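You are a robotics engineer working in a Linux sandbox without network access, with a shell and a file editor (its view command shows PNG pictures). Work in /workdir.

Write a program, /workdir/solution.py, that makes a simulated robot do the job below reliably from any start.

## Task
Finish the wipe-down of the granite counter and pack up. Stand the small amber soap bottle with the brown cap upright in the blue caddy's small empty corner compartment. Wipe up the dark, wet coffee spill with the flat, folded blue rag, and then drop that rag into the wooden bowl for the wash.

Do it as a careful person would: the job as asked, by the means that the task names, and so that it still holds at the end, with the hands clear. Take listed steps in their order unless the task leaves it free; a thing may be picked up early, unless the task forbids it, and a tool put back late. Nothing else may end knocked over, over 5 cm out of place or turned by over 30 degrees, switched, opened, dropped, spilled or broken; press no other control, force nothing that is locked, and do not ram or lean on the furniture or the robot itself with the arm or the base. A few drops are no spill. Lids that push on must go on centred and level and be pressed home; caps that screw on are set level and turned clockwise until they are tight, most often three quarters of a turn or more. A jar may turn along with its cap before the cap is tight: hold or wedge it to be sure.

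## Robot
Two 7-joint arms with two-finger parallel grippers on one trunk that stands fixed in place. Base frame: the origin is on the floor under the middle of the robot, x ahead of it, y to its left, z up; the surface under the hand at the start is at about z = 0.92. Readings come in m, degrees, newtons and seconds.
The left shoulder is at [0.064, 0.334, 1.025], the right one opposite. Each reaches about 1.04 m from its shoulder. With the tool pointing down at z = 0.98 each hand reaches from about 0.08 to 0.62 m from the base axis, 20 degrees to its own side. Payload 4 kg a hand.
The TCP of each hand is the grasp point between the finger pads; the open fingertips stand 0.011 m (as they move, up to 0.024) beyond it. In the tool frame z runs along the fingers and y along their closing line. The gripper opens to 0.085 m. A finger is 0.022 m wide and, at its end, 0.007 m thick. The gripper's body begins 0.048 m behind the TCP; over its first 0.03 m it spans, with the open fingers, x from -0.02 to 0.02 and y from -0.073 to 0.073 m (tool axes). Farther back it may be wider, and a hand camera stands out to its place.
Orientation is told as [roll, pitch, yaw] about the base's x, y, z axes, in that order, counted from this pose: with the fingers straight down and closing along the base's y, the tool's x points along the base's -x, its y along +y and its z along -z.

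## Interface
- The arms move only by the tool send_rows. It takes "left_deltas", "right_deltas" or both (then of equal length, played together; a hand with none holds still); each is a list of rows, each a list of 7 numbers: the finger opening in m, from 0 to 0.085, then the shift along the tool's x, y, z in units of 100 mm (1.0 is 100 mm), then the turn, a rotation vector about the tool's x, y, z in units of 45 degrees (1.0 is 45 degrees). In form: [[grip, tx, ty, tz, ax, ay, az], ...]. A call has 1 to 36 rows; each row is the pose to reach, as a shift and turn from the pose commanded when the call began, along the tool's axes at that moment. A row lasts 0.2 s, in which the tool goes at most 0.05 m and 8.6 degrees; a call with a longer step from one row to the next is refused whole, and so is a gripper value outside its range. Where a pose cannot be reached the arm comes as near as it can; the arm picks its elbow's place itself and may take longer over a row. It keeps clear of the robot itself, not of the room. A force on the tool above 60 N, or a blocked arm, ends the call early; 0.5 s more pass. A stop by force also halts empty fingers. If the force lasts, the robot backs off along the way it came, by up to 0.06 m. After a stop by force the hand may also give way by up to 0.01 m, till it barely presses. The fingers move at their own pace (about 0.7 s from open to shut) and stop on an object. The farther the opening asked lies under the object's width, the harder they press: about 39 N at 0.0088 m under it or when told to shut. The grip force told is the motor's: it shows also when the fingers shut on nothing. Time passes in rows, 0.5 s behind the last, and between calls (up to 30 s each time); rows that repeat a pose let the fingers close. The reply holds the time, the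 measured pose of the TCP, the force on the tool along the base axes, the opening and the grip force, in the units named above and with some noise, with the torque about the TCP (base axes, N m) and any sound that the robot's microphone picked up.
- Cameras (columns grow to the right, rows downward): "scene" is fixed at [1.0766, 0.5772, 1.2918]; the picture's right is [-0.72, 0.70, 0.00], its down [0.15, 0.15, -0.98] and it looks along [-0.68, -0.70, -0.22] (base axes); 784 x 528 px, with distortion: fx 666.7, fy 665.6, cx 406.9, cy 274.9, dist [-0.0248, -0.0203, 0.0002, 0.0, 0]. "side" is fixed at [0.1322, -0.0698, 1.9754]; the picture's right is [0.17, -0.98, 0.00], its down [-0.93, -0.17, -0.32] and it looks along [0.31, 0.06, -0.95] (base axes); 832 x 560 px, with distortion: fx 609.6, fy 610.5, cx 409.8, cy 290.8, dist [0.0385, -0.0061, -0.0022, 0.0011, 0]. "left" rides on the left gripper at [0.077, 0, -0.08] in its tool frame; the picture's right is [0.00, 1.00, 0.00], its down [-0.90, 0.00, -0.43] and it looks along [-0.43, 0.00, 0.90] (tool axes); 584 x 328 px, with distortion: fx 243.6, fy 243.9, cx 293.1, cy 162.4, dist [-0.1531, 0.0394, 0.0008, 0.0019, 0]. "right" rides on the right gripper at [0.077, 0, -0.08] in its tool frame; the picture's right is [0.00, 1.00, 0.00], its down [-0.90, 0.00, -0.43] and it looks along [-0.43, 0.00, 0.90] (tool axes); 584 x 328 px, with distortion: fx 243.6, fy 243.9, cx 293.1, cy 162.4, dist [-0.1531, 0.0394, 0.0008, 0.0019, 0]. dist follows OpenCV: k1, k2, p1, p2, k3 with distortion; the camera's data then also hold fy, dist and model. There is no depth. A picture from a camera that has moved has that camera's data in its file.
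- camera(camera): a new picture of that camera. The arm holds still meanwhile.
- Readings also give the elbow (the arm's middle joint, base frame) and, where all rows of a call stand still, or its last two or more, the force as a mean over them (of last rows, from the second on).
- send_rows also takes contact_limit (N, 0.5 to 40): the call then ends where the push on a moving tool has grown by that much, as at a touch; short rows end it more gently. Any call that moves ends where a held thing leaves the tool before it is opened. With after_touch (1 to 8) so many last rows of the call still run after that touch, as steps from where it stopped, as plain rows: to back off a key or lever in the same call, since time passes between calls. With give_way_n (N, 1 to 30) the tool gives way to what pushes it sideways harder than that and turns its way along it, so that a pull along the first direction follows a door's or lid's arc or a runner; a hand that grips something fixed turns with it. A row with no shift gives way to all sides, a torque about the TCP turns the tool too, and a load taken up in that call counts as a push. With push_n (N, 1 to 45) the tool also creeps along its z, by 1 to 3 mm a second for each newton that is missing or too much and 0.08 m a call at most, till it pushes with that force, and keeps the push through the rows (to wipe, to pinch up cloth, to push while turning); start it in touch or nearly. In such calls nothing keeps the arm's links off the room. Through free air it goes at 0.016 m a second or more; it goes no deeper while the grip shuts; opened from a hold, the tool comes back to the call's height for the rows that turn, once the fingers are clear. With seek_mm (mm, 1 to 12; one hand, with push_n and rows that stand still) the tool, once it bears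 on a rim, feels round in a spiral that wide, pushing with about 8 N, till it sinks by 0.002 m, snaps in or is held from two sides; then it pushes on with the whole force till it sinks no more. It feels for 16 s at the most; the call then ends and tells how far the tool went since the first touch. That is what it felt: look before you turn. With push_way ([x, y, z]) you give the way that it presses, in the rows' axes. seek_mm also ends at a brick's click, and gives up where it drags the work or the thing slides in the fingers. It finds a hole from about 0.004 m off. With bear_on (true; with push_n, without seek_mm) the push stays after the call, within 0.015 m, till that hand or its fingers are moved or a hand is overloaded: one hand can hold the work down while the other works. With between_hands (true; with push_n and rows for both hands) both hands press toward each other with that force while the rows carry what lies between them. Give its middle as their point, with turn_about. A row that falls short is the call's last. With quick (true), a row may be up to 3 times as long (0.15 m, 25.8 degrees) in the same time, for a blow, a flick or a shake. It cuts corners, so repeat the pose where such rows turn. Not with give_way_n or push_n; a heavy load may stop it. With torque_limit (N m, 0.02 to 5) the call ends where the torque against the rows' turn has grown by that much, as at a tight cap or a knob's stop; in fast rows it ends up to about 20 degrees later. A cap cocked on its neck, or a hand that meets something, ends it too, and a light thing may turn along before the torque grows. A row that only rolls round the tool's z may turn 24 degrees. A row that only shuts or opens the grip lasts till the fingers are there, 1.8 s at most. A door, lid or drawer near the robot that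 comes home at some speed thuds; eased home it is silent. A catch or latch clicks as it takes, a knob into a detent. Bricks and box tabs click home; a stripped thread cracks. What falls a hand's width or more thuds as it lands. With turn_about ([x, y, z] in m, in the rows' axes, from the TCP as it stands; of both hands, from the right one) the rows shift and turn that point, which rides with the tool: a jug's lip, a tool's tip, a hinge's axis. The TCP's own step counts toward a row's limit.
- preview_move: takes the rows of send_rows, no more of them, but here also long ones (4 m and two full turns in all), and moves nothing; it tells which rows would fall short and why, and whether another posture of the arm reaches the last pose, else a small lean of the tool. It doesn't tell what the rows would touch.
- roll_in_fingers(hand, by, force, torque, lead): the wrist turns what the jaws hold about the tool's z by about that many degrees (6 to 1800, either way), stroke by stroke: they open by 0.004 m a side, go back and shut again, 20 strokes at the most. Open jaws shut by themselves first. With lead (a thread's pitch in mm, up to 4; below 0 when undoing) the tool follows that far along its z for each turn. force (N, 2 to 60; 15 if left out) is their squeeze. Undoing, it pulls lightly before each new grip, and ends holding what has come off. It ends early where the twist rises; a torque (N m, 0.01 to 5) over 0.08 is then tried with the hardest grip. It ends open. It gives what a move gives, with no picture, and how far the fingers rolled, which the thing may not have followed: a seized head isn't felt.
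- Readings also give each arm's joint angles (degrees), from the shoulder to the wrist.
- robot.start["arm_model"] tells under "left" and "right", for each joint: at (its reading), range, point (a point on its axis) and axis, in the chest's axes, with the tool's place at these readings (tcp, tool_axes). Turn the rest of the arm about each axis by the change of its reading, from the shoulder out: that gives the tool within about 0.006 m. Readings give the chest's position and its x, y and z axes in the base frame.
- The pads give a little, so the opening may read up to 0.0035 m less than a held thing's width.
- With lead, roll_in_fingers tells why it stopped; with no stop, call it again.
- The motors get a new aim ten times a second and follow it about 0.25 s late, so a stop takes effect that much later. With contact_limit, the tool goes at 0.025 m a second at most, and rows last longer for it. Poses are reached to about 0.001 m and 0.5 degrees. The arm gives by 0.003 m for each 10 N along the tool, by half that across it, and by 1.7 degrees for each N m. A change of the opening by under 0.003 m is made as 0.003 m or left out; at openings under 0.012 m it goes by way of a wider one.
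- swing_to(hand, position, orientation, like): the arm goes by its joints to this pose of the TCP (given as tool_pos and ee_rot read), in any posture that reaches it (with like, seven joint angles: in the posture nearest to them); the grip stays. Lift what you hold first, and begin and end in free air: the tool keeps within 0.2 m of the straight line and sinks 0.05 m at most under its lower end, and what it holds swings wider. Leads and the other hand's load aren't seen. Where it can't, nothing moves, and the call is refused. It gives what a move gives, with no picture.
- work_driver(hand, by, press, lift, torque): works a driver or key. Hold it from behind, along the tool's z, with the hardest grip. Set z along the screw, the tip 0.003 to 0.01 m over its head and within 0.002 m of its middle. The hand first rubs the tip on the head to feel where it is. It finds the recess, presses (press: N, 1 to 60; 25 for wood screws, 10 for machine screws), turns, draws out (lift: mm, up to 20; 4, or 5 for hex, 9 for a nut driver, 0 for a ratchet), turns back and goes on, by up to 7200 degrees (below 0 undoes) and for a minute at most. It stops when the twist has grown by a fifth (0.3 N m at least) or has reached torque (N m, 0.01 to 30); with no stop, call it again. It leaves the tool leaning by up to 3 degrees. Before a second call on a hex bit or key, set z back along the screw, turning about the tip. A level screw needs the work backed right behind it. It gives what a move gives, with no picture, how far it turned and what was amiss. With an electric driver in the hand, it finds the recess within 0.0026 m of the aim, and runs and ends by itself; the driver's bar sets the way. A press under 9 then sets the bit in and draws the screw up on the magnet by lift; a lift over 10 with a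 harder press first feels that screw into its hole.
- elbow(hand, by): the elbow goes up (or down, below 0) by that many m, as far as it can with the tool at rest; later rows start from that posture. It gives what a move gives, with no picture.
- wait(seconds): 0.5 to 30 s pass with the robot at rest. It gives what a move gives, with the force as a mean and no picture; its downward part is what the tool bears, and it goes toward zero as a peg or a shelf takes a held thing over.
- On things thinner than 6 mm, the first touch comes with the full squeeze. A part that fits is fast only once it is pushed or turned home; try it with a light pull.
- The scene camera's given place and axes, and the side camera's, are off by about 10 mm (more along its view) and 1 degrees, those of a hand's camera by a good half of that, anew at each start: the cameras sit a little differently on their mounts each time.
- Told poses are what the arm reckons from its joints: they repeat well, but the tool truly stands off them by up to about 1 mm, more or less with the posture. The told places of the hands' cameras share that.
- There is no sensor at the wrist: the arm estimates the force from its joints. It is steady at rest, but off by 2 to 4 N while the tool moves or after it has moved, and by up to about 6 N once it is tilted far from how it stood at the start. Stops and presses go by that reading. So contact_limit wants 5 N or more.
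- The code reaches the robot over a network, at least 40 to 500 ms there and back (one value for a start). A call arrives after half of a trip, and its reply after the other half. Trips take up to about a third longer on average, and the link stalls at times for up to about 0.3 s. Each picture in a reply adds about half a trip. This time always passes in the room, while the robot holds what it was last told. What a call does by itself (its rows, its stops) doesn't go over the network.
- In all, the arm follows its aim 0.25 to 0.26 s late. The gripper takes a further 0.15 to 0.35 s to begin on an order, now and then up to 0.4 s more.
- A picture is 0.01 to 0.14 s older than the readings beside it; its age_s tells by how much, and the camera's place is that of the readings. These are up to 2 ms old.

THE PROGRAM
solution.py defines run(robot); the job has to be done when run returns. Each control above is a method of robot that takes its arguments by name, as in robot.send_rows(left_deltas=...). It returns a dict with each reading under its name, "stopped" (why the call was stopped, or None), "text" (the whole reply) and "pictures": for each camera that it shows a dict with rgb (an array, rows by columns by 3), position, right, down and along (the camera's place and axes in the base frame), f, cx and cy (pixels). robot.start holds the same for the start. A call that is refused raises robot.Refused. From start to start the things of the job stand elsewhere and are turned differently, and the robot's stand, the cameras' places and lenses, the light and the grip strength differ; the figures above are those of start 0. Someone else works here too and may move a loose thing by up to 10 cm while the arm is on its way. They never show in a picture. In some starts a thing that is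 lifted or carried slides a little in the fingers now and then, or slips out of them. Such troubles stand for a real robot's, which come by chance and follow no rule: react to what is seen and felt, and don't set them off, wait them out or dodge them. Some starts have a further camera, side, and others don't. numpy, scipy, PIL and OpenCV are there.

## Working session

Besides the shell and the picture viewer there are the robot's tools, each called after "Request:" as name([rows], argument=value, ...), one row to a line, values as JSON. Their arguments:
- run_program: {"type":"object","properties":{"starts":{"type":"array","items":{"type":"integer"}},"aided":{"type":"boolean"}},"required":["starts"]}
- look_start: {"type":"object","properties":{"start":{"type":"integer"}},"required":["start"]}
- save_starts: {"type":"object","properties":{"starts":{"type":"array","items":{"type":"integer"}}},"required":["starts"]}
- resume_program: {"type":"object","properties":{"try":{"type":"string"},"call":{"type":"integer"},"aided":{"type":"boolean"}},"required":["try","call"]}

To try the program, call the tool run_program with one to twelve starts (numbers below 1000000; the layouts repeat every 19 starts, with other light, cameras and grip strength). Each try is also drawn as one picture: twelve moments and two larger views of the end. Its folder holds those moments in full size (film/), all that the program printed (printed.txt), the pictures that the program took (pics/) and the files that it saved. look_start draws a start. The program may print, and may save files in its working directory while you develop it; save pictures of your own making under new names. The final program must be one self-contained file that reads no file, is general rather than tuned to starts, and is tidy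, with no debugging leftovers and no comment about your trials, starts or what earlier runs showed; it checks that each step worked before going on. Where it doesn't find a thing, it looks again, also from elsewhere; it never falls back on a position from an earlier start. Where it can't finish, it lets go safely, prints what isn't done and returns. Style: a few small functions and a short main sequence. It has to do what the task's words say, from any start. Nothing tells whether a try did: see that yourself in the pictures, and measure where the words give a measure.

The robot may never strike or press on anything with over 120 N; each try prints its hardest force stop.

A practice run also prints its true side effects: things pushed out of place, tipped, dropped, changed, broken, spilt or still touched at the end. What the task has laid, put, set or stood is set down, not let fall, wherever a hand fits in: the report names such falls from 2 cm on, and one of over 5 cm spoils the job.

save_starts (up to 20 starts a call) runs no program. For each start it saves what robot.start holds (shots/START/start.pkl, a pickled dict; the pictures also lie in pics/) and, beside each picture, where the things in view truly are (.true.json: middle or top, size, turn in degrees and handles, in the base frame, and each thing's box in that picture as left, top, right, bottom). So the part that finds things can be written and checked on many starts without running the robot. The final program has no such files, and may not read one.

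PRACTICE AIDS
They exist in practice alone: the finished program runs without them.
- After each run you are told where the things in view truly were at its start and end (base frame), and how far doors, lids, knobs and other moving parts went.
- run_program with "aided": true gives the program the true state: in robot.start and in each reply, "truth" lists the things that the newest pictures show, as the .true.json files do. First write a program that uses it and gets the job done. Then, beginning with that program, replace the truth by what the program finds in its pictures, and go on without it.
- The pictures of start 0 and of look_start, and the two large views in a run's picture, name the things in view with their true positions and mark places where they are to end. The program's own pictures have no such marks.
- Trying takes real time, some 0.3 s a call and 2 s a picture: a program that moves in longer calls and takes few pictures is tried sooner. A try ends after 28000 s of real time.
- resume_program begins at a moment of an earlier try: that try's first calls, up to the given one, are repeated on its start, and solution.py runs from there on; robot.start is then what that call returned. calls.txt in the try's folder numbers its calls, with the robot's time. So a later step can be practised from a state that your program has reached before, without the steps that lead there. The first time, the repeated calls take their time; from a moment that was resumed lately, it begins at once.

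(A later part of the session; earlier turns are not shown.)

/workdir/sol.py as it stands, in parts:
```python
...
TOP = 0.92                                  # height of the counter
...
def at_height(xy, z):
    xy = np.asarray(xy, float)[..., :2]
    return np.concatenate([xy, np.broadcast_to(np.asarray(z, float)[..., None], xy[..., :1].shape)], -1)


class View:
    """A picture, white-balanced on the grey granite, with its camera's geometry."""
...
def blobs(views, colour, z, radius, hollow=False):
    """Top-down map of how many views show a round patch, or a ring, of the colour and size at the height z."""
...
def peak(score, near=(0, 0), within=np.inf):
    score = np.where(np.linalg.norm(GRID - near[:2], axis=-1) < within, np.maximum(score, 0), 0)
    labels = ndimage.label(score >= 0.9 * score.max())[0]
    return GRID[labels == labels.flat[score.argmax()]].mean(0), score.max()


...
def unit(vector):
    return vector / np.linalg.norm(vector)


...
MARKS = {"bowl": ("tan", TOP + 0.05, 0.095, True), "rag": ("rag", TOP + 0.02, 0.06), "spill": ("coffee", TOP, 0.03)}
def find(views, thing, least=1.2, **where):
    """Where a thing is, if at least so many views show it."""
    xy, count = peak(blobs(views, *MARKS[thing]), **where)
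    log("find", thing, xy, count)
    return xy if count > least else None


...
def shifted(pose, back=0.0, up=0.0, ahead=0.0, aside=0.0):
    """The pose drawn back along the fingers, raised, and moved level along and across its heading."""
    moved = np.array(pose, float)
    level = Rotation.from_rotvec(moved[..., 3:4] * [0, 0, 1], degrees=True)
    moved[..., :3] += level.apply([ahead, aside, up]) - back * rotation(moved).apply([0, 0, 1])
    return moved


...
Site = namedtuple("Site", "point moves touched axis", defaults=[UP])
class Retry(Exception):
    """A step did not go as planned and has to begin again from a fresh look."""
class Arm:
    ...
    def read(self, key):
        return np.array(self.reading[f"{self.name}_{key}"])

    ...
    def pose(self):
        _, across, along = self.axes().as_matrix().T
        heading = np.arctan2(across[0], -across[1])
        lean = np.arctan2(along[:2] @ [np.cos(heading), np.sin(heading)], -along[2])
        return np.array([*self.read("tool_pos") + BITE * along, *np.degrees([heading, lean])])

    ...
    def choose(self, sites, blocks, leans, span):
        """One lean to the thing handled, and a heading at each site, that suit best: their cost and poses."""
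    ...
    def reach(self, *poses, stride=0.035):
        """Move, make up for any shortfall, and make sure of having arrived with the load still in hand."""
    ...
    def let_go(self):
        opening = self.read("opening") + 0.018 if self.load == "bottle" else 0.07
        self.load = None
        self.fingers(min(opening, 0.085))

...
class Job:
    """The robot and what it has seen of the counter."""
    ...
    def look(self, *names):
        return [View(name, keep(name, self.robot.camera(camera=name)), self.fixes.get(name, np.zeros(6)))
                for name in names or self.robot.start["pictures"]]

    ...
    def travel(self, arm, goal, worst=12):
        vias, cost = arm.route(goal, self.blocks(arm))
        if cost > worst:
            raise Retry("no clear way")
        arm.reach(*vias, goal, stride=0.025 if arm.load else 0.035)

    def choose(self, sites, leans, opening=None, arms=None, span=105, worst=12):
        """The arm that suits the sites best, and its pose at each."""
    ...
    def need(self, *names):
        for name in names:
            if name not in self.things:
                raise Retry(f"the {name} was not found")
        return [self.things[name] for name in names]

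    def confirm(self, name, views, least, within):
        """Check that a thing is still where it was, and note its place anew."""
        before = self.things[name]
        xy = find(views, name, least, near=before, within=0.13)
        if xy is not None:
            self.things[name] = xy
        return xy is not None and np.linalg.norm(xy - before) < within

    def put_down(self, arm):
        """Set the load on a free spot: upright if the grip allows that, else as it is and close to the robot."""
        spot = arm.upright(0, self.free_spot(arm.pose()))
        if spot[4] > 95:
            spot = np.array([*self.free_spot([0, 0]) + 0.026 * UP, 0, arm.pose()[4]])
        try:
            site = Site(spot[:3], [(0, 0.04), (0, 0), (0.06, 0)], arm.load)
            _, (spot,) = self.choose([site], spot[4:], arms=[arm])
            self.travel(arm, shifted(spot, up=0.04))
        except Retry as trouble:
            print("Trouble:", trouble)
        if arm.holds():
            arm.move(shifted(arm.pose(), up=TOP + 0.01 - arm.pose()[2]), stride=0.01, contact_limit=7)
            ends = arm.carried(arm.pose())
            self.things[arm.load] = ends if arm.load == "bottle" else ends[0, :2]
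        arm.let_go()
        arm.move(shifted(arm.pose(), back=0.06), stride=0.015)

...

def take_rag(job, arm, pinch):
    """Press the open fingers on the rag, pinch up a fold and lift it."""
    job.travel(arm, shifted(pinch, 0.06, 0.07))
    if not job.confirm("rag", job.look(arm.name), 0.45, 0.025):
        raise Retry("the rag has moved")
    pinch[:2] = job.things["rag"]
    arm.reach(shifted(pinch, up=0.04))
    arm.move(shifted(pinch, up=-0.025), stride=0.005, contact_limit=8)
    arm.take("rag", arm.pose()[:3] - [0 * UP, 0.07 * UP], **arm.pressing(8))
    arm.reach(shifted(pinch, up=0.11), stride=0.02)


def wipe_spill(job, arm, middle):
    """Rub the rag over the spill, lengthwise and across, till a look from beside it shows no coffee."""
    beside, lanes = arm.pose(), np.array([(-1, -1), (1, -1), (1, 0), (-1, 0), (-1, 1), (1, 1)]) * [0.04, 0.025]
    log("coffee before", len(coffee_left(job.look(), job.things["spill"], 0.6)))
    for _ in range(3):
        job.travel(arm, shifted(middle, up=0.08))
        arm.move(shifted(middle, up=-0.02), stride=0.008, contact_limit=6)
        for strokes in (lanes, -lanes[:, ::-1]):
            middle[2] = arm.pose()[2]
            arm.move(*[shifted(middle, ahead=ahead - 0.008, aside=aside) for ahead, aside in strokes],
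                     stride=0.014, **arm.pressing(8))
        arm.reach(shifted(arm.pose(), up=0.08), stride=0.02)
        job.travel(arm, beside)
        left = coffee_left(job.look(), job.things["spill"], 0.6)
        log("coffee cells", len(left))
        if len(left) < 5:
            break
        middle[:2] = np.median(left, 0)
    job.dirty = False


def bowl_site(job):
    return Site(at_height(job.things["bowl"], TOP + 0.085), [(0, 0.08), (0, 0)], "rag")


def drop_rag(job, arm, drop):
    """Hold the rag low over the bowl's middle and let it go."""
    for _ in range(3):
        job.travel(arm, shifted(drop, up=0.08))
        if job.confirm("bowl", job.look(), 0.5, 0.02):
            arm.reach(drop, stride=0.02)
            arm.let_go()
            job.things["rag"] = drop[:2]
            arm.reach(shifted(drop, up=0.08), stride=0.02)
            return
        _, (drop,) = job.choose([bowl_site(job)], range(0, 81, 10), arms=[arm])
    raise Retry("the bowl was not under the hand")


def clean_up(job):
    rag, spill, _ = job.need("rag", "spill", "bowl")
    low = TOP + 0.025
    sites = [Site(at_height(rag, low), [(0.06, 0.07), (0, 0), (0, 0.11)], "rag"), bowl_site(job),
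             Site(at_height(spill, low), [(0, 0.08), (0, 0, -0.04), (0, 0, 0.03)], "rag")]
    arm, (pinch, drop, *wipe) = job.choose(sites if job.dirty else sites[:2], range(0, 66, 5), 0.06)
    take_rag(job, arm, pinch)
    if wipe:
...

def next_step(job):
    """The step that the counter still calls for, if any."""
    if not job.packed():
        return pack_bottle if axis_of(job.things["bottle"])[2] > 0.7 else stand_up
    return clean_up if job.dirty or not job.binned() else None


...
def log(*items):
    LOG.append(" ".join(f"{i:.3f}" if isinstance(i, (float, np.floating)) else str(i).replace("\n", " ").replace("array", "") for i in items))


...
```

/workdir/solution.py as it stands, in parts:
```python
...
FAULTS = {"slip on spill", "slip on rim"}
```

Request:
run_program(starts=[104,107], aided=true)

```text
start 104: the program ran to its end; ended at 393 s after 157 calls; force stops 0; side effects: none; picture: runs/016_start104/film.png
truly, at the start (base frame, m): soap bottle middle [0.633, -0.057, 0.99], turned -127.0 degrees; small caddy well top [0.766, -0.213, 0.924], turned 174.0 degrees; microfibre rag middle [0.502, -0.034, 0.929], its own corners [[0.495, 0.03, 0.942], [0.564, 0.004, 0.935], [0.566, 0.004, 0.931], [0.493, 0.028, 0.938]], 20% lying open; wooden bowl middle [0.566, 0.152, 0.946], turned 93.0 degrees; surface spray nozzle middle [0.473, -0.161, 1.131], turned to -0.0 degrees (shut -90.0, open 0.0); surface spray head middle [0.488, -0.193, 1.039], turned -66.0 degrees; surface spray trigger middle [0.479, -0.172, 1.103], turned to -0.0 degrees (shut 0.0, open 17.0); surface spray bottle middle [0.49, -0.198, 1.011], turned -66.0 degrees; refill spray head middle [0.599, -0.296, 1.121], turned -176.0 degrees; refill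 spray bottle middle [0.594, -0.297, 1.094], turned -176.0 degrees; refill spray trigger middle [0.622, -0.295, 1.167], turned to -0.0 degrees (shut 0.0, open 17.0); refill spray nozzle middle [0.634, -0.294, 1.195], turned to -0.0 degrees (shut -90.0, open 0.0); box flap middle [0.644, -0.228, 1.056], turned to -0.0 degrees (shut 0.0, open 170.0); baking soda can middle [0.6, -0.299, 0.973], turned 170.0 degrees; degreaser spray head middle [0.676, -0.308, 1.058], turned -104.0 degrees; degreaser spray nozzle middle [0.684, -0.275, 1.166], turned to -90.0 degrees (shut -90.0, open 0.0)
truly, at the end (base frame, m): soap bottle middle [0.765, -0.212, 0.994], turned -111.0 degrees; microfibre rag middle [0.581, 0.142, 0.949], its own corners [[0.54, 0.218, 0.935], [0.524, 0.122, 0.936], [0.53, 0.113, 0.936], [0.559, 0.123, 0.977]], 16% lying open; wooden bowl middle [0.566, 0.152, 0.946], turned 93.0 degrees; refill spray head middle [0.599, -0.296, 1.121], turned -176.0 degrees; refill spray nozzle middle [0.634, -0.294, 1.195], turned to -0.0 degrees (shut -90.0, open 0.0); refill spray trigger middle [0.622, -0.295, 1.167], turned to -0.0 degrees (shut 0.0, open 17.0); surface spray head middle [0.488, -0.193, 1.039], turned -66.0 degrees; surface spray nozzle middle [0.473, -0.161, 1.131], turned to -0.0 degrees (shut -90.0, open 0.0); surface spray trigger middle [0.479, -0.172, 1.103], turned to -0.0 degrees (shut 0.0, open 17.0); refill spray bottle middle [0.594, -0.297, 1.094], turned -176.0 degrees; degreaser spray head middle [0.676, -0.308, 1.058], turned -104.0 degrees; degreaser spray nozzle middle [0.684, -0.275, 1.166], turned to -90.0 degrees (shut -90.0, open 0.0); degreaser spray trigger middle [0.681, -0.287, 1.139], turned to -0.0 degrees (shut 0.0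, open 17.0); surface spray bottle middle [0.49, -0.198, 1.011], turned -66.0 degrees; mirror plate middle [0.325, 0.56, 0.924], turned -180.0 degrees; box flap middle [0.644, -0.228, 1.056], turned to -0.0 degrees (shut 0.0, open 170.0)
truly, parts that move: surface spray nozzle turns from -90 (shut) to 0 (open) degrees: -0 at the start, -0 to -0 on the way, -0 at the end; surface spray trigger turns from 0 (shut) to 17 (open) degrees: -0 at the start, -0 to -0 on the way, -0 at the end; refill spray trigger turns from 0 (shut) to 17 (open) degrees: -0 at the start, -0 to -0 on the way, -0 at the end; refill spray nozzle turns from -90 (shut) to 0 (open) degrees: -0 at the start, -0 to -0 on the way, -0 at the end; box flap turns from 0 (shut) to 170 (open) degrees: -0 at the start, -0 to -0 on the way, -0 at the end; degreaser spray nozzle turns from -90 (shut) to 0 (open) degrees: -90 at the start, -90 to -90 on the way, -90 at the end; degreaser spray trigger turns from 0 (shut) to 17 (open) degrees: -0 at the start, -0 to -0 on the way, -0 at the end; flip lid turns from 0 (shut) to 150 (open) degrees: -0 at the start, -0 to 0.2 on the way, -0 at the end
Trouble: the rag is not in the hand
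Trouble: the rag is not in the hand
Done.

start 107: the program ran to its end; ended at 672 s after 253 calls; force stops 0; side effects: none; picture: runs/016_start107/film.png
truly, at the start (base frame, m): soap bottle middle [0.696, 0.068, 0.99], turned 156.0 degrees; small caddy well top [0.534, 0.213, 0.924], turned -6.0 degrees; microfibre rag middle [0.798, 0.034, 0.929], its own corners [[0.805, -0.03, 0.942], [0.736, -0.004, 0.935], [0.734, -0.004, 0.931], [0.807, -0.028, 0.938]], 20% lying open; wooden bowl middle [0.73, -0.189, 0.946], turned 16.0 degrees; window spray nozzle middle [0.496, 0.314, 1.166], turned to -0.0 degrees (shut -90.0, open 0.0); window spray trigger middle [0.511, 0.315, 1.137], turned to -0.0 degrees (shut 0.0, open 17.0); window spray head middle [0.54, 0.317, 1.061], turned 4.0 degrees; microfibre rag middle [0.453, -0.232, 0.927], its own corners [[0.521, -0.201, 0.933], [0.512, -0.174, 0.929], [0.519, -0.174, 0.923], [0.517, -0.188, 0.935]], 26% lying open; degreaser spray nozzle middle [0.616, 0.275, 1.166], turned to -90.0 degrees (shut -90.0, open 0.0); used dryer sheet middle [0.485, 0.061, 0.925], its own corners [[0.453, -0.053, 0.933], [0.544, -0.035, 0.92], [0.506, 0.143, 0.955], [0.525, 0.133, 0.932]], 62% lying open; degreaser spray trigger middle [0.619, 0.287, 1.139], turned to -0.0 degrees (shut 0.0, open 17.0); window spray bottle middle [0.548, 0.318, 1.032], turned 4.0 degrees; degreaser spray head middle [0.624, 0.308, 1.058], turned 76.0 degrees; refill spray nozzle middle [0.666, 0.294, 1.195], turned to -0.0 degrees (shut -90.0, open 0.0); box flap middle [0.656, 0.228, 1.056], turned to -0.0 degrees (shut 0.0, open 170.0); refill spray trigger middle [0.678, 0.295, 1.167], turned to -0.0 degrees (shut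 0.0, open 17.0)
truly, at the end (base frame, m): soap bottle middle [0.532, 0.213, 0.994], turned 118.0 degrees; small caddy well top [0.534, 0.213, 0.924], turned -6.0 degrees; microfibre rag middle [0.752, -0.337, 0.949], its own corners [[0.773, -0.334, 0.926], [0.694, -0.355, 0.929], [0.692, -0.354, 0.934], [0.752, -0.31, 0.942]], 13% lying open; wooden bowl middle [0.744, -0.363, 0.946], turned 53.0 degrees; window spray nozzle middle [0.496, 0.314, 1.166], turned to -0.0 degrees (shut -90.0, open 0.0); window spray trigger middle [0.511, 0.315, 1.137], turned to -0.0 degrees (shut 0.0, open 17.0); window spray head middle [0.54, 0.317, 1.061], turned 4.0 degrees; degreaser spray nozzle middle [0.616, 0.275, 1.166], turned to -90.0 degrees (shut -90.0, open 0.0); degreaser spray head middle [0.624, 0.308, 1.058], turned 76.0 degrees; degreaser spray trigger middle [0.619, 0.287, 1.139], turned to -0.0 degrees (shut 0.0, open 17.0); refill spray nozzle middle [0.666, 0.294, 1.195], turned to -0.0 degrees (shut -90.0, open 0.0); flip lid middle [0.532, 0.213, 1.071], turned to 0.0 degrees (shut 0.0, open 150.0); refill spray trigger middle [0.678, 0.295, 1.167], turned to -0.0 degrees (shut 0.0, open 17.0); cap middle [0.532, 0.213, 1.059], turned 118.0 degrees; window spray bottle middle [0.548, 0.318, 1.032], turned 4.0 degrees; refill spray head middle [0.701, 0.296, 1.121], turned 4.0 degrees
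truly, parts that move: window spray nozzle turns from -90 (shut) to 0 (open) degrees: -0 at the start, -0 to -0 on the way, -0 at the end; window spray trigger turns from 0 (shut) to 17 (open) degrees: -0 at the start, -0 to -0 on the way, -0 at the end; degreaser spray nozzle turns from -90 (shut) to 0 (open) degrees: -90 at the start, -90 to -90 on the way, -90 at the end; degreaser spray trigger turns from 0 (shut) to 17 (open) degrees: -0 at the start, -0 to -0 on the way, -0 at the end; refill spray nozzle turns from -90 (shut) to 0 (open) degrees: -0 at the start, -0 to -0 on the way, -0 at the end; box flap turns from 0 (shut) to 170 (open) degrees: -0 at the start, -0 to -0 on the way, -0 at the end; refill spray trigger turns from 0 (shut) to 17 (open) degrees: -0 at the start, -0 to -0 on the way, -0 at the end; flip lid turns from 0 (shut) to 150 (open) degrees: -0 at the start, -0 to -0 on the way, 0 at the end
Trouble: the rag is not in the hand
Trouble: the rag has moved
Trouble: the rag has moved
Trouble: the rag is not in the hand
Trouble: the bowl was not under the hand
Trouble: the bowl was not under the hand
Trouble: no clear grasp
Done.
```

```bash
cd /workdir; python3 tools/rep.py 16; python3 - <<'EOF'
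import re
last=None
for l in open('runs/016_start107/log.txt'):
    if l.startswith('picture'):
        m=re.findall(r"\('(microfibre rag|wooden bowl)', (\[[^\]]*\])",l)
        m=[x for x in m if x[1]!='[0.453, -0.232, 0.927]']
        if m!=last and len(m)>=2: print(l.split()[1:3],m); last=m
    elif l.startswith(('TROUBLE','NOTE','find bowl','find rag','plans','route','coffee','fingers')) and '0.085' not in l[:16]:
        print('   ',l[:130].rstrip())
EOF
```

```text
== 016_start104 Trouble: the rag is not in the hand | Trouble: the rag is not in the hand | Done.
  [(0.76,[[-78,58],[-60,58]]),(0.78,[[0,48],[-42,48]])] T91 q0.57 q1.20 grip0.0301/21.7 T16 [p10 bottle .764,-.212,1.111 tilt1] hover(-1,-1,1|3,0)q1.3 touch@1.06 T33 [p14 bottle .765,-.212,.994] [(0.38,[[27,0],[-42,0],[-105,0]]),(0.46,[[-30,15],[48,15],[84,15]])] T63 touch@0.94 grip0.0161/19.2 
  NOTE slip on spill T34 grip0.0/16.7 
  TROUBLE the rag is not in the hand T123 [p23 rag .34,.008,.932] [(0.37,[[-105,0],[-90,0],[-105,0]]),(0.44,[[105,15],[51,15],[90,15]])] T121 touch@0.939 grip0.0161/20.4 before:0 T33 touch@0.95 T36 cells:0 
  NOTE slip on rim T8 grip0.0/17.6 
  TROUBLE the rag is not in the hand T100 [p40 rag .449,.11,.935] [(0.21,[[21,0],[-66,0]]),(0.38,[[57,15],[48,15]])] T102 touch@0.939 grip0.0149/19.6 T22 T111 [p53 rag .581,.142,.949]
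== 016_start107 nder the hand | Trouble: the bowl was not under the hand | Trouble: no clear grasp | Done.
  [(0.45,[[18,48],[15,48]]),(0.4,[[72,48],[33,48]])] T98 q0.53 q1.06 grip0.03/22.4 T17 [p10 bottle .529,.21,1.111 tilt1] hover(-2,-1,7|-1,-1)q1.5 touch@1.06 T21 [p14 bottle .532,.213,.994] [(0.89,[[24,55],[-51,55],[-15,55]]),(0.96,[[27,60],[9,60],[12,60]])] T65 touch@0.944 grip0.0144/21.4 
  NOTE slip on spill T37 grip0.0/18.1 
  TROUBLE the rag is not in the hand T61 [p23 rag .962,.025,.933] [(2.06,[[-6,55],[-57,55],[-24,55]]),(1.01,[[15,60],[15,60],[21,60]])] T90 
  TROUBLE the rag has moved T89 [(1.66,[[6,65],[-21,65],[0,65]]),(0.99,[[15,60],[15,60],[18,60]])] T89 
  TROUBLE the rag has moved T89 [(1.34,[[-9,55],[-57,55],[-21,55]]),(0.96,[[15,60],[9,60],[12,60]])] T90 touch@0.944 grip0.0152/22.9 before:0 T37 touch@0.949 T46 cells:0 
  NOTE slip on rim T12 grip0.0/18.3 
  TROUBLE the rag is not in the hand T97 [(2.37,[[-39,40],[-33,40]]),(2.34,[[-30,35],[45,35]])] T78 touch@0.944 grip0.0328/21.3 T9 [p67 bowl .772,-.242,1.04 tilt28] [(0.63,[[9,30]])] T41 [p71 bowl .844,-.308,1.039 tilt28] [(0.62,[[9,30]])] T51 [(0.62,[[9,30]])] 
  TROUBLE the bowl was not under the hand [(0.6,[[33,35]])] T43 touch@0.992 T100 [p79 bowl .665,-.126,.946] [(1.27,[[27,25],[-36,25]]),(1.05,[[27,5],[27,5]])] T88 touch@0.948 grip0.0344/20.0 T6 [p88 bowl .694,-.188,1.04 tilt27] [(0.48,[[12,10]])] T34 [p92 bowl .715,-.258,1.038 tilt27] [(0.56,[[0,10]])] T35 [p96 bowl .746,-.377,1.036 tilt27] [(0.54,[[3,10]])] 
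  TROUBLE the bowl was not under the hand [(1685.97,[[-27,6]])] touch@1.039 T118 [p100 rag .752,-.337,.949] [p100 bowl .744,-.363,.946]
['0', 'scene'] [('microfibre rag', '[0.798, 0.034, 0.929]'), ('wooden bowl', '[0.73, -0.189, 0.946]')]
    find bowl [ 0.73  -0.188] 7.192
    find rag [0.804 0.044] 6.968
    plans [(0.45, [[18.0, 48.0], [15.0, 48.0]]), (0.4, [[72.0, 48.0], [33.0, 48.0]])]
    route right [ 0.681  0.018  1.188 72.    48.   ] cost 0.002 clear 0.098 [[ 0.473 -0.265  1.283 37.335 36.54 ]  [ 0.571 -0.14   1.2
    fingers 0.03 22.4 [ 0.699  0.072  1.056 72.1   48.3  ] [-0.8 -1.2  1.8]
    route right [ 0.534  0.212  1.175 33.    48.   ] cost 0.451 clear 0.017 [[ 0.678  0.063  1.073 80.567 47.867]  [ 0.559  0.054  1.1
    fingers 0.0484 0.1 [ 0.537  0.216  1.06  33.05  48.5  ] [ 0.5  0.4 -2.1]
    route right [ 0.365 -0.42   1.335 10.    42.   ] cost 0.093 clear 0.021 [[ 0.37  -0.256  1.275 59.344 24.872]  [ 0.374 -0.273  1.2
    find bowl [ 0.73  -0.188] 6.726
    find rag [0.803 0.046] 7.030
    plans [(0.89, [[24.0, 55.0], [-51.0, 55.0], [-15.0, 55.0]]), (0.96, [[27.0, 60.0], [9.0, 60.0], [12.0, 60.0]])]
    route left [ 0.759  0.026  1.049 24.    55.   ] cost 0.012 clear 0.065 [[ 0.479  0.262  1.278  1.196 26.477]  [ 0.588  0.133  1.19
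    find rag [0.8   0.045] 0.908
    fingers 0.0144 21.4 [ 0.8    0.045  0.946 24.041 55.403] [-0.2 -2.   8.4]
    NOTE slip on spill
    route left [  0.947   0.01    1.025 -15.     55.   ] cost 0.048 clear 0.037 [[ 0.862  0.023  1.054 11.297 54.736]  [ 0.897  0.018
    fingers 0.0704 0.0 [  0.947   0.009   1.024 -15.282  54.9  ] [ 0.4 -1.2  2.4]
    fingers 0.0 18.1 [  0.947   0.009   1.024 -15.282  54.9  ] [ 0.4 -1.3  2.4]
    TROUBLE the rag is not in the hand
    route left [  0.365   0.42    1.335 -10.     42.   ] cost 0.024 clear 0.061 [[ 0.777  0.059  1.115 21.653 51.673]  [ 0.517  0.239
['23', 'scene'] [('microfibre rag', '[0.962, 0.025, 0.933]'), ('wooden bowl', '[0.73, -0.189, 0.946]')]
    find bowl [ 0.73  -0.188] 7.443
    find rag [0.94  0.024] 5.501
    plans [(2.06, [[-6.0, 55.0], [-57.0, 55.0], [-24.0, 55.0]]), (1.01, [[15.0, 60.0], [15.0, 60.0], [21.0, 60.0]])]
    route right [ 0.89   0.011  1.045 15.    60.   ] cost 0.006 clear 0.090 [[ 0.543 -0.283  1.241 28.54  37.313]  [ 0.745 -0.117  1.1
    find rag [0.966 0.027] 0.921
    TROUBLE the rag has moved
    route right [ 0.365 -0.42   1.335 10.    42.   ] cost 0.004 clear 0.089 [[ 0.719 -0.13   1.135  9.52  41.742]  [ 0.524 -0.294  1.2
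    find bowl [ 0.73  -0.188] 7.198
    find rag [0.94  0.025] 5.512
    plans [(1.66, [[6.0, 65.0], [-21.0, 65.0], [0.0, 65.0]]), (0.99, [[15.0, 60.0], [15.0, 60.0], [18.0, 60.0]])]
    route right [ 0.89   0.011  1.045 15.    60.   ] cost 0.005 clear 0.089 [[ 0.544 -0.275  1.241 25.396 37.597]  [ 0.729 -0.121  1.1
    find rag [0.966 0.028] 0.919
    TROUBLE the rag has moved
    route right [ 0.365 -0.42   1.335 10.    42.   ] cost 0.004 clear 0.089 [[ 0.714 -0.138  1.147  8.973 42.227]  [ 0.533 -0.285  1.2
    find bowl [ 0.73  -0.188] 6.683
    find rag [0.942 0.024] 6.571
    plans [(1.34, [[-9.0, 55.0], [-57.0, 55.0], [-21.0, 55.0]]), (0.96, [[15.0, 60.0], [9.0, 60.0], [12.0, 60.0]])]
    route right [ 0.891  0.01   1.045 15.    60.   ] cost 0.004 clear 0.090 [[ 0.531 -0.294  1.248 17.839 36.194]  [ 0.709 -0.142  1.1
    find rag [0.966 0.027] 0.923
    fingers 0.0152 22.9 [ 0.968  0.027  0.945 15.149 61.301] [ 2.1 -2.2  8. ]
['50', 'scene'] [('microfibre rag', '[0.965, 0.026, 1.036]'), ('wooden bowl', '[0.73, -0.189, 0.946]')]
    coffee before 0
    route right [ 0.947  0.01   1.025 12.    60.   ] cost 0.030 clear 0.037 [[ 0.933  0.004  1.053 11.309 60.   ]  [ 0.932  0.005  1.0
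    route right [ 0.966  0.027  1.053 14.9   60.   ] cost 0.109 clear 0.046 [[ 0.915 -0.027  1.051 13.483 60.067]  [ 0.907 -0.028  1.0
['54', 'scene'] [('microfibre rag', '[0.966, 0.025, 1.035]'), ('wooden bowl', '[0.73, -0.189, 0.946]')]
['55', 'right'] [('microfibre rag', '[0.965, 0.026, 1.036]'), ('wooden bowl', '[0.73, -0.189, 0.946]')]
    coffee cells 0
    NOTE slip on rim
    route right [ 0.797 -0.127  1.065  9.    60.   ] cost 0.155 clear 0.012 [[ 0.868 -0.058  1.101 14.156 60.067]  [ 0.867 -0.061  1.1
    fingers 0.0704 0.0 [ 0.797 -0.127  1.065  9.1   59.9  ] [ 2.4 -0.7 -0.9]
    fingers 0.0 18.3 [ 0.797 -0.127  1.065  9.1   59.9  ] [ 2.4 -0.5 -0.8]
    TROUBLE the rag is not in the hand
    route right [ 0.365 -0.42   1.335 10.    42.   ] cost 0.003 clear 0.097 [[ 0.646 -0.232  1.167  8.114 44.024]  [ 0.517 -0.32   1.2
['58', 'scene'] [('microfibre rag', '[0.792, -0.124, 0.96]'), ('wooden bowl', '[0.73, -0.189, 0.946]')]
    fingers 0.0848 0.0 [ 0.365 -0.419  1.335 10.066 42.1  ] [ 1.3 -0.6 -0.2]
    find bowl [ 0.73  -0.188] 5.590
    find rag [ 0.8   -0.122] 6.549
    plans [(2.37, [[-39.0, 40.0], [-33.0, 40.0]]), (2.34, [[-30.0, 35.0], [45.0, 35.0]])]
    route right [  0.771  -0.105   1.064 -30.     35.   ] cost 0.012 clear 0.078 [[ 0.538 -0.287  1.23  27.206 28.313]  [ 0.653 -0.208
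    find rag [ 0.79  -0.122] 0.934
    fingers 0.0328 21.3 [  0.789  -0.123   0.949 -30.395  35.225] [-1.2  0.4  9.3]
    route right [ 0.73  -0.188  1.085 45.    35.   ] cost 0.147 clear 0.009 [[ 0.731 -0.163  1.239  9.266 34.826]  [ 0.731 -0.172  1.1
['67', 'scene'] [('microfibre rag', '[0.735, -0.185, 1.095]'), ('wooden bowl', '[0.772, -0.242, 1.04]')]
['68', 'right'] [('microfibre rag', '[0.735, -0.185, 1.095]'), ('wooden bowl', '[0.772, -0.241, 1.041]')]
['69', 'left'] [('microfibre rag', '[0.735, -0.185, 1.096]'), ('wooden bowl', '[0.773, -0.241, 1.042]')]
['70', 'side'] [('microfibre rag', '[0.735, -0.185, 1.095]'), ('wooden bowl', '[0.773, -0.242, 1.041]')]
    find bowl [ 0.844 -0.24 ] 0.652
    plans [(0.63, [[9.0, 30.0]])]
    route right [ 0.844 -0.24   1.085  9.    30.   ] cost 0.034 clear 0.041 [[ 0.767 -0.207  1.121 26.864 33.   ]  [ 0.768 -0.206  1.1
['71', 'scene'] [('microfibre rag', '[0.85, -0.24, 1.092]'), ('wooden bowl', '[0.844, -0.308, 1.039]')]
['72', 'right'] [('microfibre rag', '[0.85, -0.24, 1.093]'), ('wooden bowl', '[0.844, -0.308, 1.04]')]
['73', 'left'] [('microfibre rag', '[0.85, -0.24, 1.093]'), ('wooden bowl', '[0.844, -0.308, 1.039]')]
['74', 'side'] [('microfibre rag', '[0.85, -0.24, 1.092]'), ('wooden bowl', '[0.844, -0.308, 1.039]')]
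    find bowl [ 0.893 -0.344] 0.465
    plans [(0.62, [[9.0, 30.0]])]
    route right [ 0.844 -0.24   1.085  9.    30.   ] cost 0.030 clear 0.051 [[ 0.793 -0.238  1.117 -4.156 30.333]  [ 0.794 -0.238  1.1
['75', 'scene'] [('microfibre rag', '[0.85, -0.24, 1.094]'), ('wooden bowl', '[0.843, -0.309, 1.041]')]
['76', 'right'] [('microfibre rag', '[0.85, -0.24, 1.094]'), ('wooden bowl', '[0.843, -0.309, 1.04]')]
    find bowl [ 0.891 -0.343] 0.486
    plans [(0.62, [[9.0, 30.0]])]
    TROUBLE the bowl was not under the hand
    plans [(0.6, [[33.0, 35.0]])]
    route right [ 0.627 -0.058  1.035 33.    35.215] cost 0.022 clear 0.043 [[ 0.746 -0.162  1.118 20.378 31.738]  [ 0.685 -0.11   1.0
    fingers 0.0704 0.1 [ 0.627 -0.058  0.991 33.391 35.313] [ 1.5 -0.6 -1.1]
    route right [ 0.365 -0.42   1.335 10.    42.   ] cost 0.004 clear 0.100 [[ 0.514 -0.204  1.142 19.027 31.891]  [ 0.445 -0.306  1.2
['79', 'scene'] [('microfibre rag', '[0.629, -0.053, 0.962]'), ('wooden bowl', '[0.665, -0.126, 0.946]')]
    find bowl [ 0.666 -0.125] 5.036
    find rag [ 0.63  -0.047] 5.714
    plans [(1.27, [[27.0, 25.0], [-36.0, 25.0]]), (1.05, [[27.0, 5.0], [27.0, 5.0]])]
    route right [ 0.626 -0.049  1.075 27.     5.   ] cost 0.007 clear 0.088 [[ 0.449 -0.302  1.256 26.447 26.895]  [ 0.548 -0.16   1.1
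    find rag [ 0.621 -0.057] 0.872
    fingers 0.0344 20.0 [ 0.623 -0.057  0.951 27.358  5.803] [2.4 0.2 8.6]
    route right [ 0.666 -0.125  1.085 27.     5.   ] cost 0.239 clear 0.006 [[ 0.548 -0.124  1.184 17.189  4.537]  [ 0.565 -0.13   1.1
['88', 'scene'] [('microfibre rag', '[0.675, -0.125, 1.091]'), ('wooden bowl', '[0.694, -0.188, 1.04]')]
['89', 'right'] [('microfibre rag', '[0.675, -0.125, 1.09]'), ('wooden bowl', '[0.694, -0.188, 1.04]')]
['90', 'left'] [('microfibre rag', '[0.675, -0.125, 1.09]'), ('wooden bowl', '[0.693, -0.188, 1.04]')]
['91', 'side'] [('microfibre rag', '[0.675, -0.125, 1.091]'), ('wooden bowl', '[0.693, -0.188, 1.04]')]
    find bowl [ 0.699 -0.193] 0.622
    plans [(0.48, [[12.0, 10.0]])]
    route right [ 0.699 -0.193  1.085 12.    10.   ] cost 0.053 clear 0.034 [[ 0.625 -0.168  1.113  1.709  6.533]  [ 0.629 -0.169  1.1
['92', 'scene'] [('microfibre rag', '[0.708, -0.194, 1.089]'), ('wooden bowl', '[0.715, -0.258, 1.038]')]
['94', 'left'] [('microfibre rag', '[0.708, -0.194, 1.09]'), ('wooden bowl', '[0.715, -0.258, 1.038]')]
    find bowl [ 0.746 -0.31 ] 0.675
    plans [(0.56, [[0.0, 10.0]])]
    route right [ 0.746 -0.31   1.085  0.    10.   ] cost 2.213 clear 0.035 [[  0.425  -0.253   1.102 -71.442  10.   ]  [  0.514  -0.3
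['96', 'scene'] [('microfibre rag', '[0.755, -0.312, 1.091]'), ('wooden bowl', '[0.746, -0.377, 1.036]')]
['97', 'right'] [('microfibre rag', '[0.755, -0.313, 1.091]'), ('wooden bowl', '[0.746, -0.377, 1.036]')]
    find bowl [ 0.765 -0.429] 0.406
    plans [(0.54, [[3.0, 10.0]])]
    TROUBLE the bowl was not under the hand
    plans [(1685.97, [[-27.0, 6.0]])]
    fingers 0.0704 0.0 [ 0.746 -0.305  1.038  0.243 10.9  ] [-0.1  1.   2.6]
    route right [ 0.365 -0.42   1.335 10.    42.   ] cost 0.008 clear 0.118 [[ 0.601 -0.343  1.183  9.459 24.951]  [ 0.466 -0.383  1.2
['100', 'scene'] [('microfibre rag', '[0.752, -0.337, 0.949]'), ('wooden bowl', '[0.744, -0.363, 0.946]')]
    find bowl [ 0.744 -0.358] 3.680
    find rag [ 0.751 -0.338] 4.215
```

View /workdir/runs/016_start107/film.png

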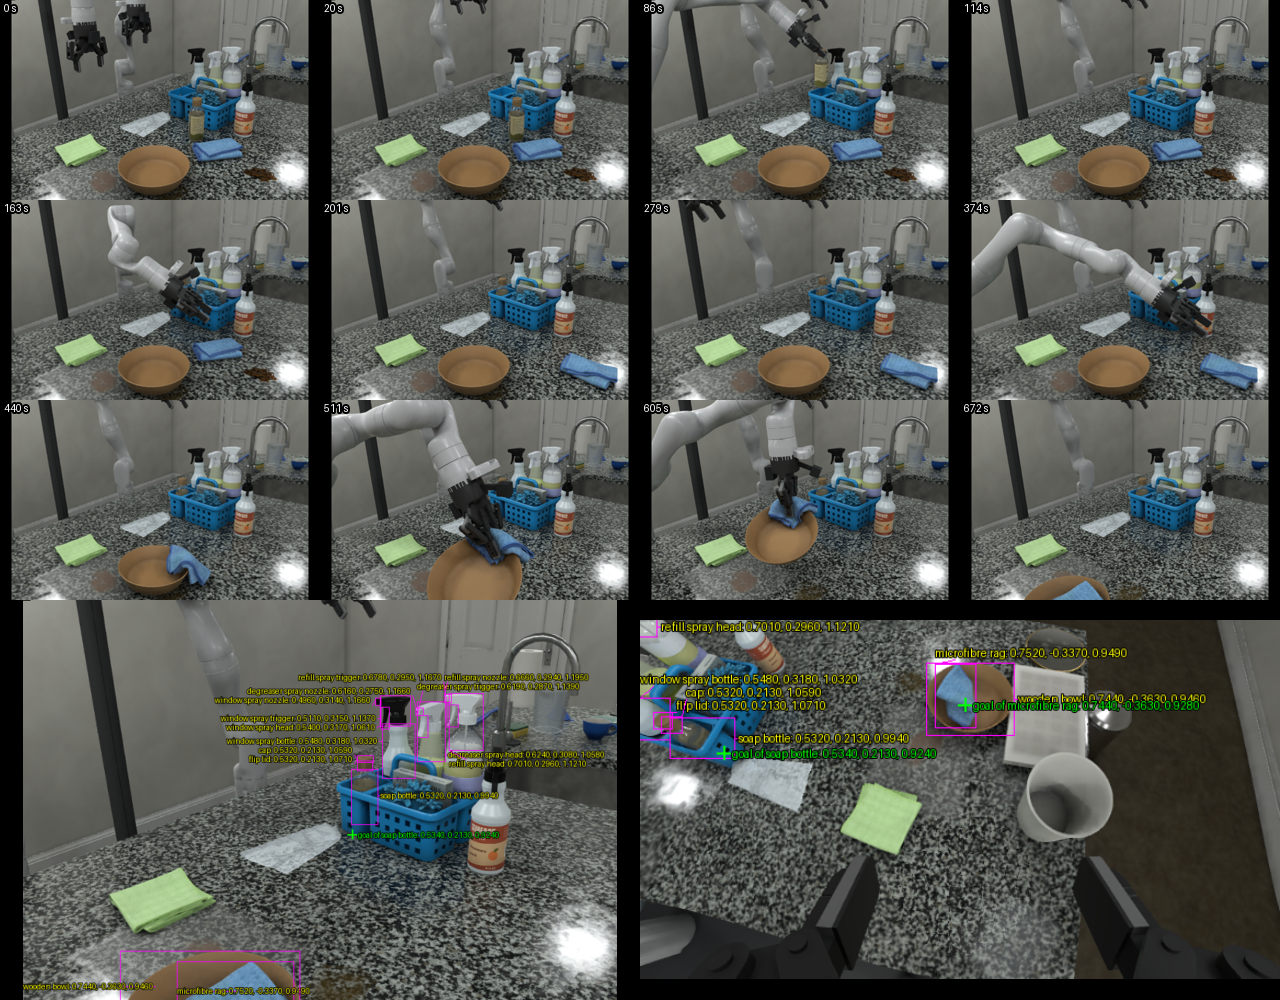

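```bash
cd /workdir
python3 - <<'EOF'
s=open('sol.py').read()
a=s.index('def take_rag(job, arm, pinch):'); b=s.index('    arm.reach(shifted(pinch, up=0.04))')
s=s[:a]+'''def rag_site(job):
    """The site for a pinch at the rag's middle or, where it hangs over the bowl's rim, clear of the bowl's wall."""
    rag, bowl = job.need("rag", "bowl")
    apart = np.linalg.norm(rag - bowl)
    point = bowl + unit(rag - bowl) * (min(apart, 0.03) if apart < 0.08 else max(apart, 0.13))
    return Site(at_height(point, TOP + 0.025), [(0.06, 0.07), (0, 0), (0, 0.11)], "rag")


def bowl_site(job):
    return Site(at_height(job.things["bowl"], TOP + 0.085), [(0, 0.08), (0, 0)], "rag")


def hover(job, arm, pose, name, site, *cameras):
    """Hover before a site and look whether its thing is still there, else follow it. Gives the pose for the work."""
    for _ in range(3):
        job.travel(arm, shifted(pose, *site(job).moves[0]))
        before = job.things[name]
        seen = find(job.look(*cameras), name, 0.45, near=before, within=0.13)
        if seen is not None:
            job.things[name] = seen
            if np.linalg.norm(seen - before) < 0.02:
                return pose
            _, (pose,) = job.choose([site(job)], pose[4:], arms=[arm])
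    raise Retry(f"the {name} was not under the hand")


def take_rag(job, arm, pinch):
    """Press the open fingers on the rag, pinch up a fold and lift it."""
    pinch = hover(job, arm, pinch, "rag", rag_site, arm.name)
    pinch[:3] = rag_site(job).point
'''+s[b:]
a=s.index('def bowl_site(job):', s.index('def wipe_spill')); b=s.index('def next_step(job):')
s=s[:a]+'''def drop_rag(job, arm, drop):
    """Hold the rag low over the bowl's middle and let it go."""
    drop = hover(job, arm, drop, "bowl", bowl_site)
    arm.reach(drop, stride=0.02)
    arm.let_go()
    job.things["rag"] = drop[:2]
    arm.reach(shifted(drop, up=0.08), stride=0.02)


def clean_up(job):
    spill, _ = job.need("spill", "bowl")
    sites = [rag_site(job), bowl_site(job),
             Site(at_height(spill, TOP + 0.025), [(0, 0.08), (0, 0, -0.04), (0, 0, 0.03)], "rag")]
    arm, (pinch, drop, *wipe) = job.choose(sites if job.dirty else sites[:2], range(0, 66, 5), 0.06)
    take_rag(job, arm, pinch)
    if wipe:
        wipe_spill(job, arm, *wipe)
    drop_rag(job, arm, drop)


'''+s[b:]
a=s.index('    def confirm(self, name'); b=s.index('    def put_down(self, arm):')
s=s[:a]+s[b:]
s=s.replace('spill, _ = job.need("spill", "bowl")','spill, = job.need("spill")')
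open('sol.py','w').write(s)
EOF
cat >> tools/inj.py <<'EOF'
_init = Job.__init__
def _job(self, robot):
    _init(self, robot)
    if "wiped" in FAULTS:
        self.dirty, self.things["spill"] = False, np.array(SPILL)
    if "no side" in FAULTS:
        robot.start["pictures"].pop("side", None)
Job.__init__ = _job
EOF
grep -n "" runs/016_start107/calls.txt | awk '$2>395 && $2<450' | cut -d: -f2-
python3 - <<'EOF'
import pickle,sys,glob,re
sys.path.insert(0,'/workdir')
import numpy as np, sol
# bowl check at the drop without the side camera
for d in sorted(glob.glob('runs/011_*'))+['runs/015_start104','runs/015_start107','runs/016_start104']:
    start,kept=pickle.load(open(d+'/views.pkl','rb'))
    L=open(d+'/log.txt').read().split('\n')
    fix=None
    for i,l in enumerate(L):
        if l.startswith('find bowl') and not L[i+1].startswith('find rag'):
            n=int(L[i-1].split()[1])
            vs=[sol.View(k[0],k[1]) for k in kept[n-3:n+1]]
            t=[x for k in kept[n-3:n+1] for x in k[2] if x['name']=='wooden bowl'][0]['centre']
            out=[]
            for sel in (vs,[v for v in vs if v.name!='side']):
                xy,c=sol.peak(sol.blobs(sel,*sol.MARKS['bowl']),near=np.array(t[:2]),within=0.13)
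                out.append((np.round((xy-t[:2])*1000).tolist(),round(float(c),2)))
            print(d,l,out)
EOF
```

```text
136 397.6 s send_rows
137 403.6 s send_rows
138 409.0 s send_rows
139 411.1 s send_rows
140 412.0 s send_rows
141 416.9 s send_rows
142 417.0 s camera
143 417.4 s camera
144 417.6 s camera
145 417.9 s camera
146 424.3 s send_rows
147 426.8 s send_rows
148 429.4 s send_rows
149 430.3 s send_rows
150 439.5 s send_rows
151 441.2 s swing_to
152 441.3 s camera
153 441.6 s camera
154 441.9 s camera
155 442.1 s camera
156 443.9 s send_rows
157 445.7 s send_rows
158 445.9 s camera
159 448.2 s send_rows
160 448.3 s camera
runs/011_start21 find bowl [ 0.681 -0.22 ] 2.323 [([1.0, -7.0], 1.78), ([2.0, -10.0], 1.33)]
runs/011_start3 find bowl [ 0.894 -0.232] 2.129 [([3.0, 2.0], 1.61), ([2.0, -0.0], 1.23)]
runs/011_start40 find bowl [ 0.683 -0.22 ] 1.979 [([-4.0, 2.0], 1.45), ([-10.0, 1.0], 1.23)]
runs/011_start58 find bowl [0.566 0.304] 2.771 [([-5.0, -1.0], 2.22), ([-5.0, -4.0], 2.1)]
runs/011_start7 find bowl [ 0.866 -0.282] 2.277 [([2.0, 0.0], 2.21), ([1.0, 0.0], 1.73)]
runs/011_start76 find bowl [0.31  0.146] 2.500 [([3.0, -5.0], 1.29), ([-1.0, -3.0], 0.98)]
runs/015_start104 find bowl [0.566 0.151] 3.019 [([-1.0, -3.0], 2.15), ([0.0, -5.0], 1.91)]
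runs/015_start107 find bowl [ 0.731 -0.188] 2.620 [([4.0, 4.0], 1.75), ([3.0, 11.0], 1.39)]
runs/016_start104 find bowl [0.566 0.151] 2.491 [([-2.0, -2.0], 1.81), ([-2.0, -6.0], 1.53)]
```

```bash
cd /workdir; (cat sol.py tools/inj.py; echo 'FAULTS = {"wiped"}; SPILL=(0.947,0.009)') > solution.py; python3 -c "import solution"
```

```text
(no output)
```

Request:
resume_program(try="016_start107", call=152, aided=true)

```text
start 107: the program ran to its end; ended at 538 s after 57 calls; force stops 0; side effects: none; picture: runs/017_start107/film.png
truly, at the start (base frame, m): soap bottle middle [0.696, 0.068, 0.99], turned 156.0 degrees; small caddy well top [0.534, 0.213, 0.924], turned -6.0 degrees; microfibre rag middle [0.798, 0.034, 0.929], its own corners [[0.805, -0.03, 0.942], [0.736, -0.004, 0.935], [0.734, -0.004, 0.931], [0.807, -0.028, 0.938]], 20% lying open; wooden bowl middle [0.73, -0.189, 0.946], turned 16.0 degrees; window spray nozzle middle [0.496, 0.314, 1.166], turned to -0.0 degrees (shut -90.0, open 0.0); window spray trigger middle [0.511, 0.315, 1.137], turned to -0.0 degrees (shut 0.0, open 17.0); window spray head middle [0.54, 0.317, 1.061], turned 4.0 degrees; microfibre rag middle [0.453, -0.232, 0.927], its own corners [[0.521, -0.201, 0.933], [0.512, -0.174, 0.929], [0.519, -0.174, 0.923], [0.517, -0.188, 0.935]], 26% lying open; degreaser spray nozzle middle [0.616, 0.275, 1.166], turned to -90.0 degrees (shut -90.0, open 0.0); used dryer sheet middle [0.485, 0.061, 0.925], its own corners [[0.453, -0.053, 0.933], [0.544, -0.035, 0.92], [0.506, 0.143, 0.955], [0.525, 0.133, 0.932]], 62% lying open; degreaser spray trigger middle [0.619, 0.287, 1.139], turned to -0.0 degrees (shut 0.0, open 17.0); window spray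 bottle middle [0.548, 0.318, 1.032], turned 4.0 degrees; degreaser spray head middle [0.624, 0.308, 1.058], turned 76.0 degrees; refill spray nozzle middle [0.666, 0.294, 1.195], turned to -0.0 degrees (shut -90.0, open 0.0); box flap middle [0.656, 0.228, 1.056], turned to -0.0 degrees (shut 0.0, open 170.0); refill spray trigger middle [0.678, 0.295, 1.167], turned to -0.0 degrees (shut 0.0, open 17.0)
truly, at the end (base frame, m): soap bottle middle [0.532, 0.213, 0.994], turned 118.0 degrees; small caddy well top [0.534, 0.213, 0.924], turned -6.0 degrees; microfibre rag middle [0.706, -0.208, 0.948], its own corners [[0.669, -0.245, 0.934], [0.651, -0.181, 0.939], [0.652, -0.177, 0.935], [0.68, -0.249, 0.937]], 15% lying open; wooden bowl middle [0.72, -0.196, 0.946], turned 19.0 degrees; window spray nozzle middle [0.496, 0.314, 1.166], turned to -0.0 degrees (shut -90.0, open 0.0); window spray trigger middle [0.511, 0.315, 1.137], turned to -0.0 degrees (shut 0.0, open 17.0); window spray head middle [0.54, 0.317, 1.061], turned 4.0 degrees; degreaser spray nozzle middle [0.616, 0.275, 1.166], turned to -90.0 degrees (shut -90.0, open 0.0); degreaser spray head middle [0.624, 0.308, 1.058], turned 76.0 degrees; degreaser spray trigger middle [0.619, 0.287, 1.139], turned to -0.0 degrees (shut 0.0, open 17.0); refill spray nozzle middle [0.666, 0.294, 1.195], turned to -0.0 degrees (shut -90.0, open 0.0); flip lid middle [0.532, 0.213, 1.071], turned to 0.0 degrees (shut 0.0, open 150.0); refill spray trigger middle [0.678, 0.295, 1.167], turned to -0.0 degrees (shut 0.0, open 17.0); cap middle [0.532, 0.213, 1.059], turned 118.0 degrees; window spray bottle middle [0.548, 0.318, 1.032], turned 4.0 degrees; refill spray head middle [0.701, 0.296, 1.121], turned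 4.0 degrees
truly, parts that move: window spray nozzle turns from -90 (shut) to 0 (open) degrees: -0 at the start, -0 to -0 on the way, -0 at the end; window spray trigger turns from 0 (shut) to 17 (open) degrees: -0 at the start, -0 to -0 on the way, -0 at the end; degreaser spray nozzle turns from -90 (shut) to 0 (open) degrees: -90 at the start, -90 to -90 on the way, -90 at the end; degreaser spray trigger turns from 0 (shut) to 17 (open) degrees: -0 at the start, -0 to -0 on the way, -0 at the end; refill spray nozzle turns from -90 (shut) to 0 (open) degrees: -0 at the start, -0 to -0 on the way, -0 at the end; box flap turns from 0 (shut) to 170 (open) degrees: -0 at the start, -0 to -0 on the way, -0 at the end; refill spray trigger turns from 0 (shut) to 17 (open) degrees: -0 at the start, -0 to -0 on the way, -0 at the end; flip lid turns from 0 (shut) to 150 (open) degrees: -0 at the start, -0 to -0 on the way, 0 at the end
Done.
```

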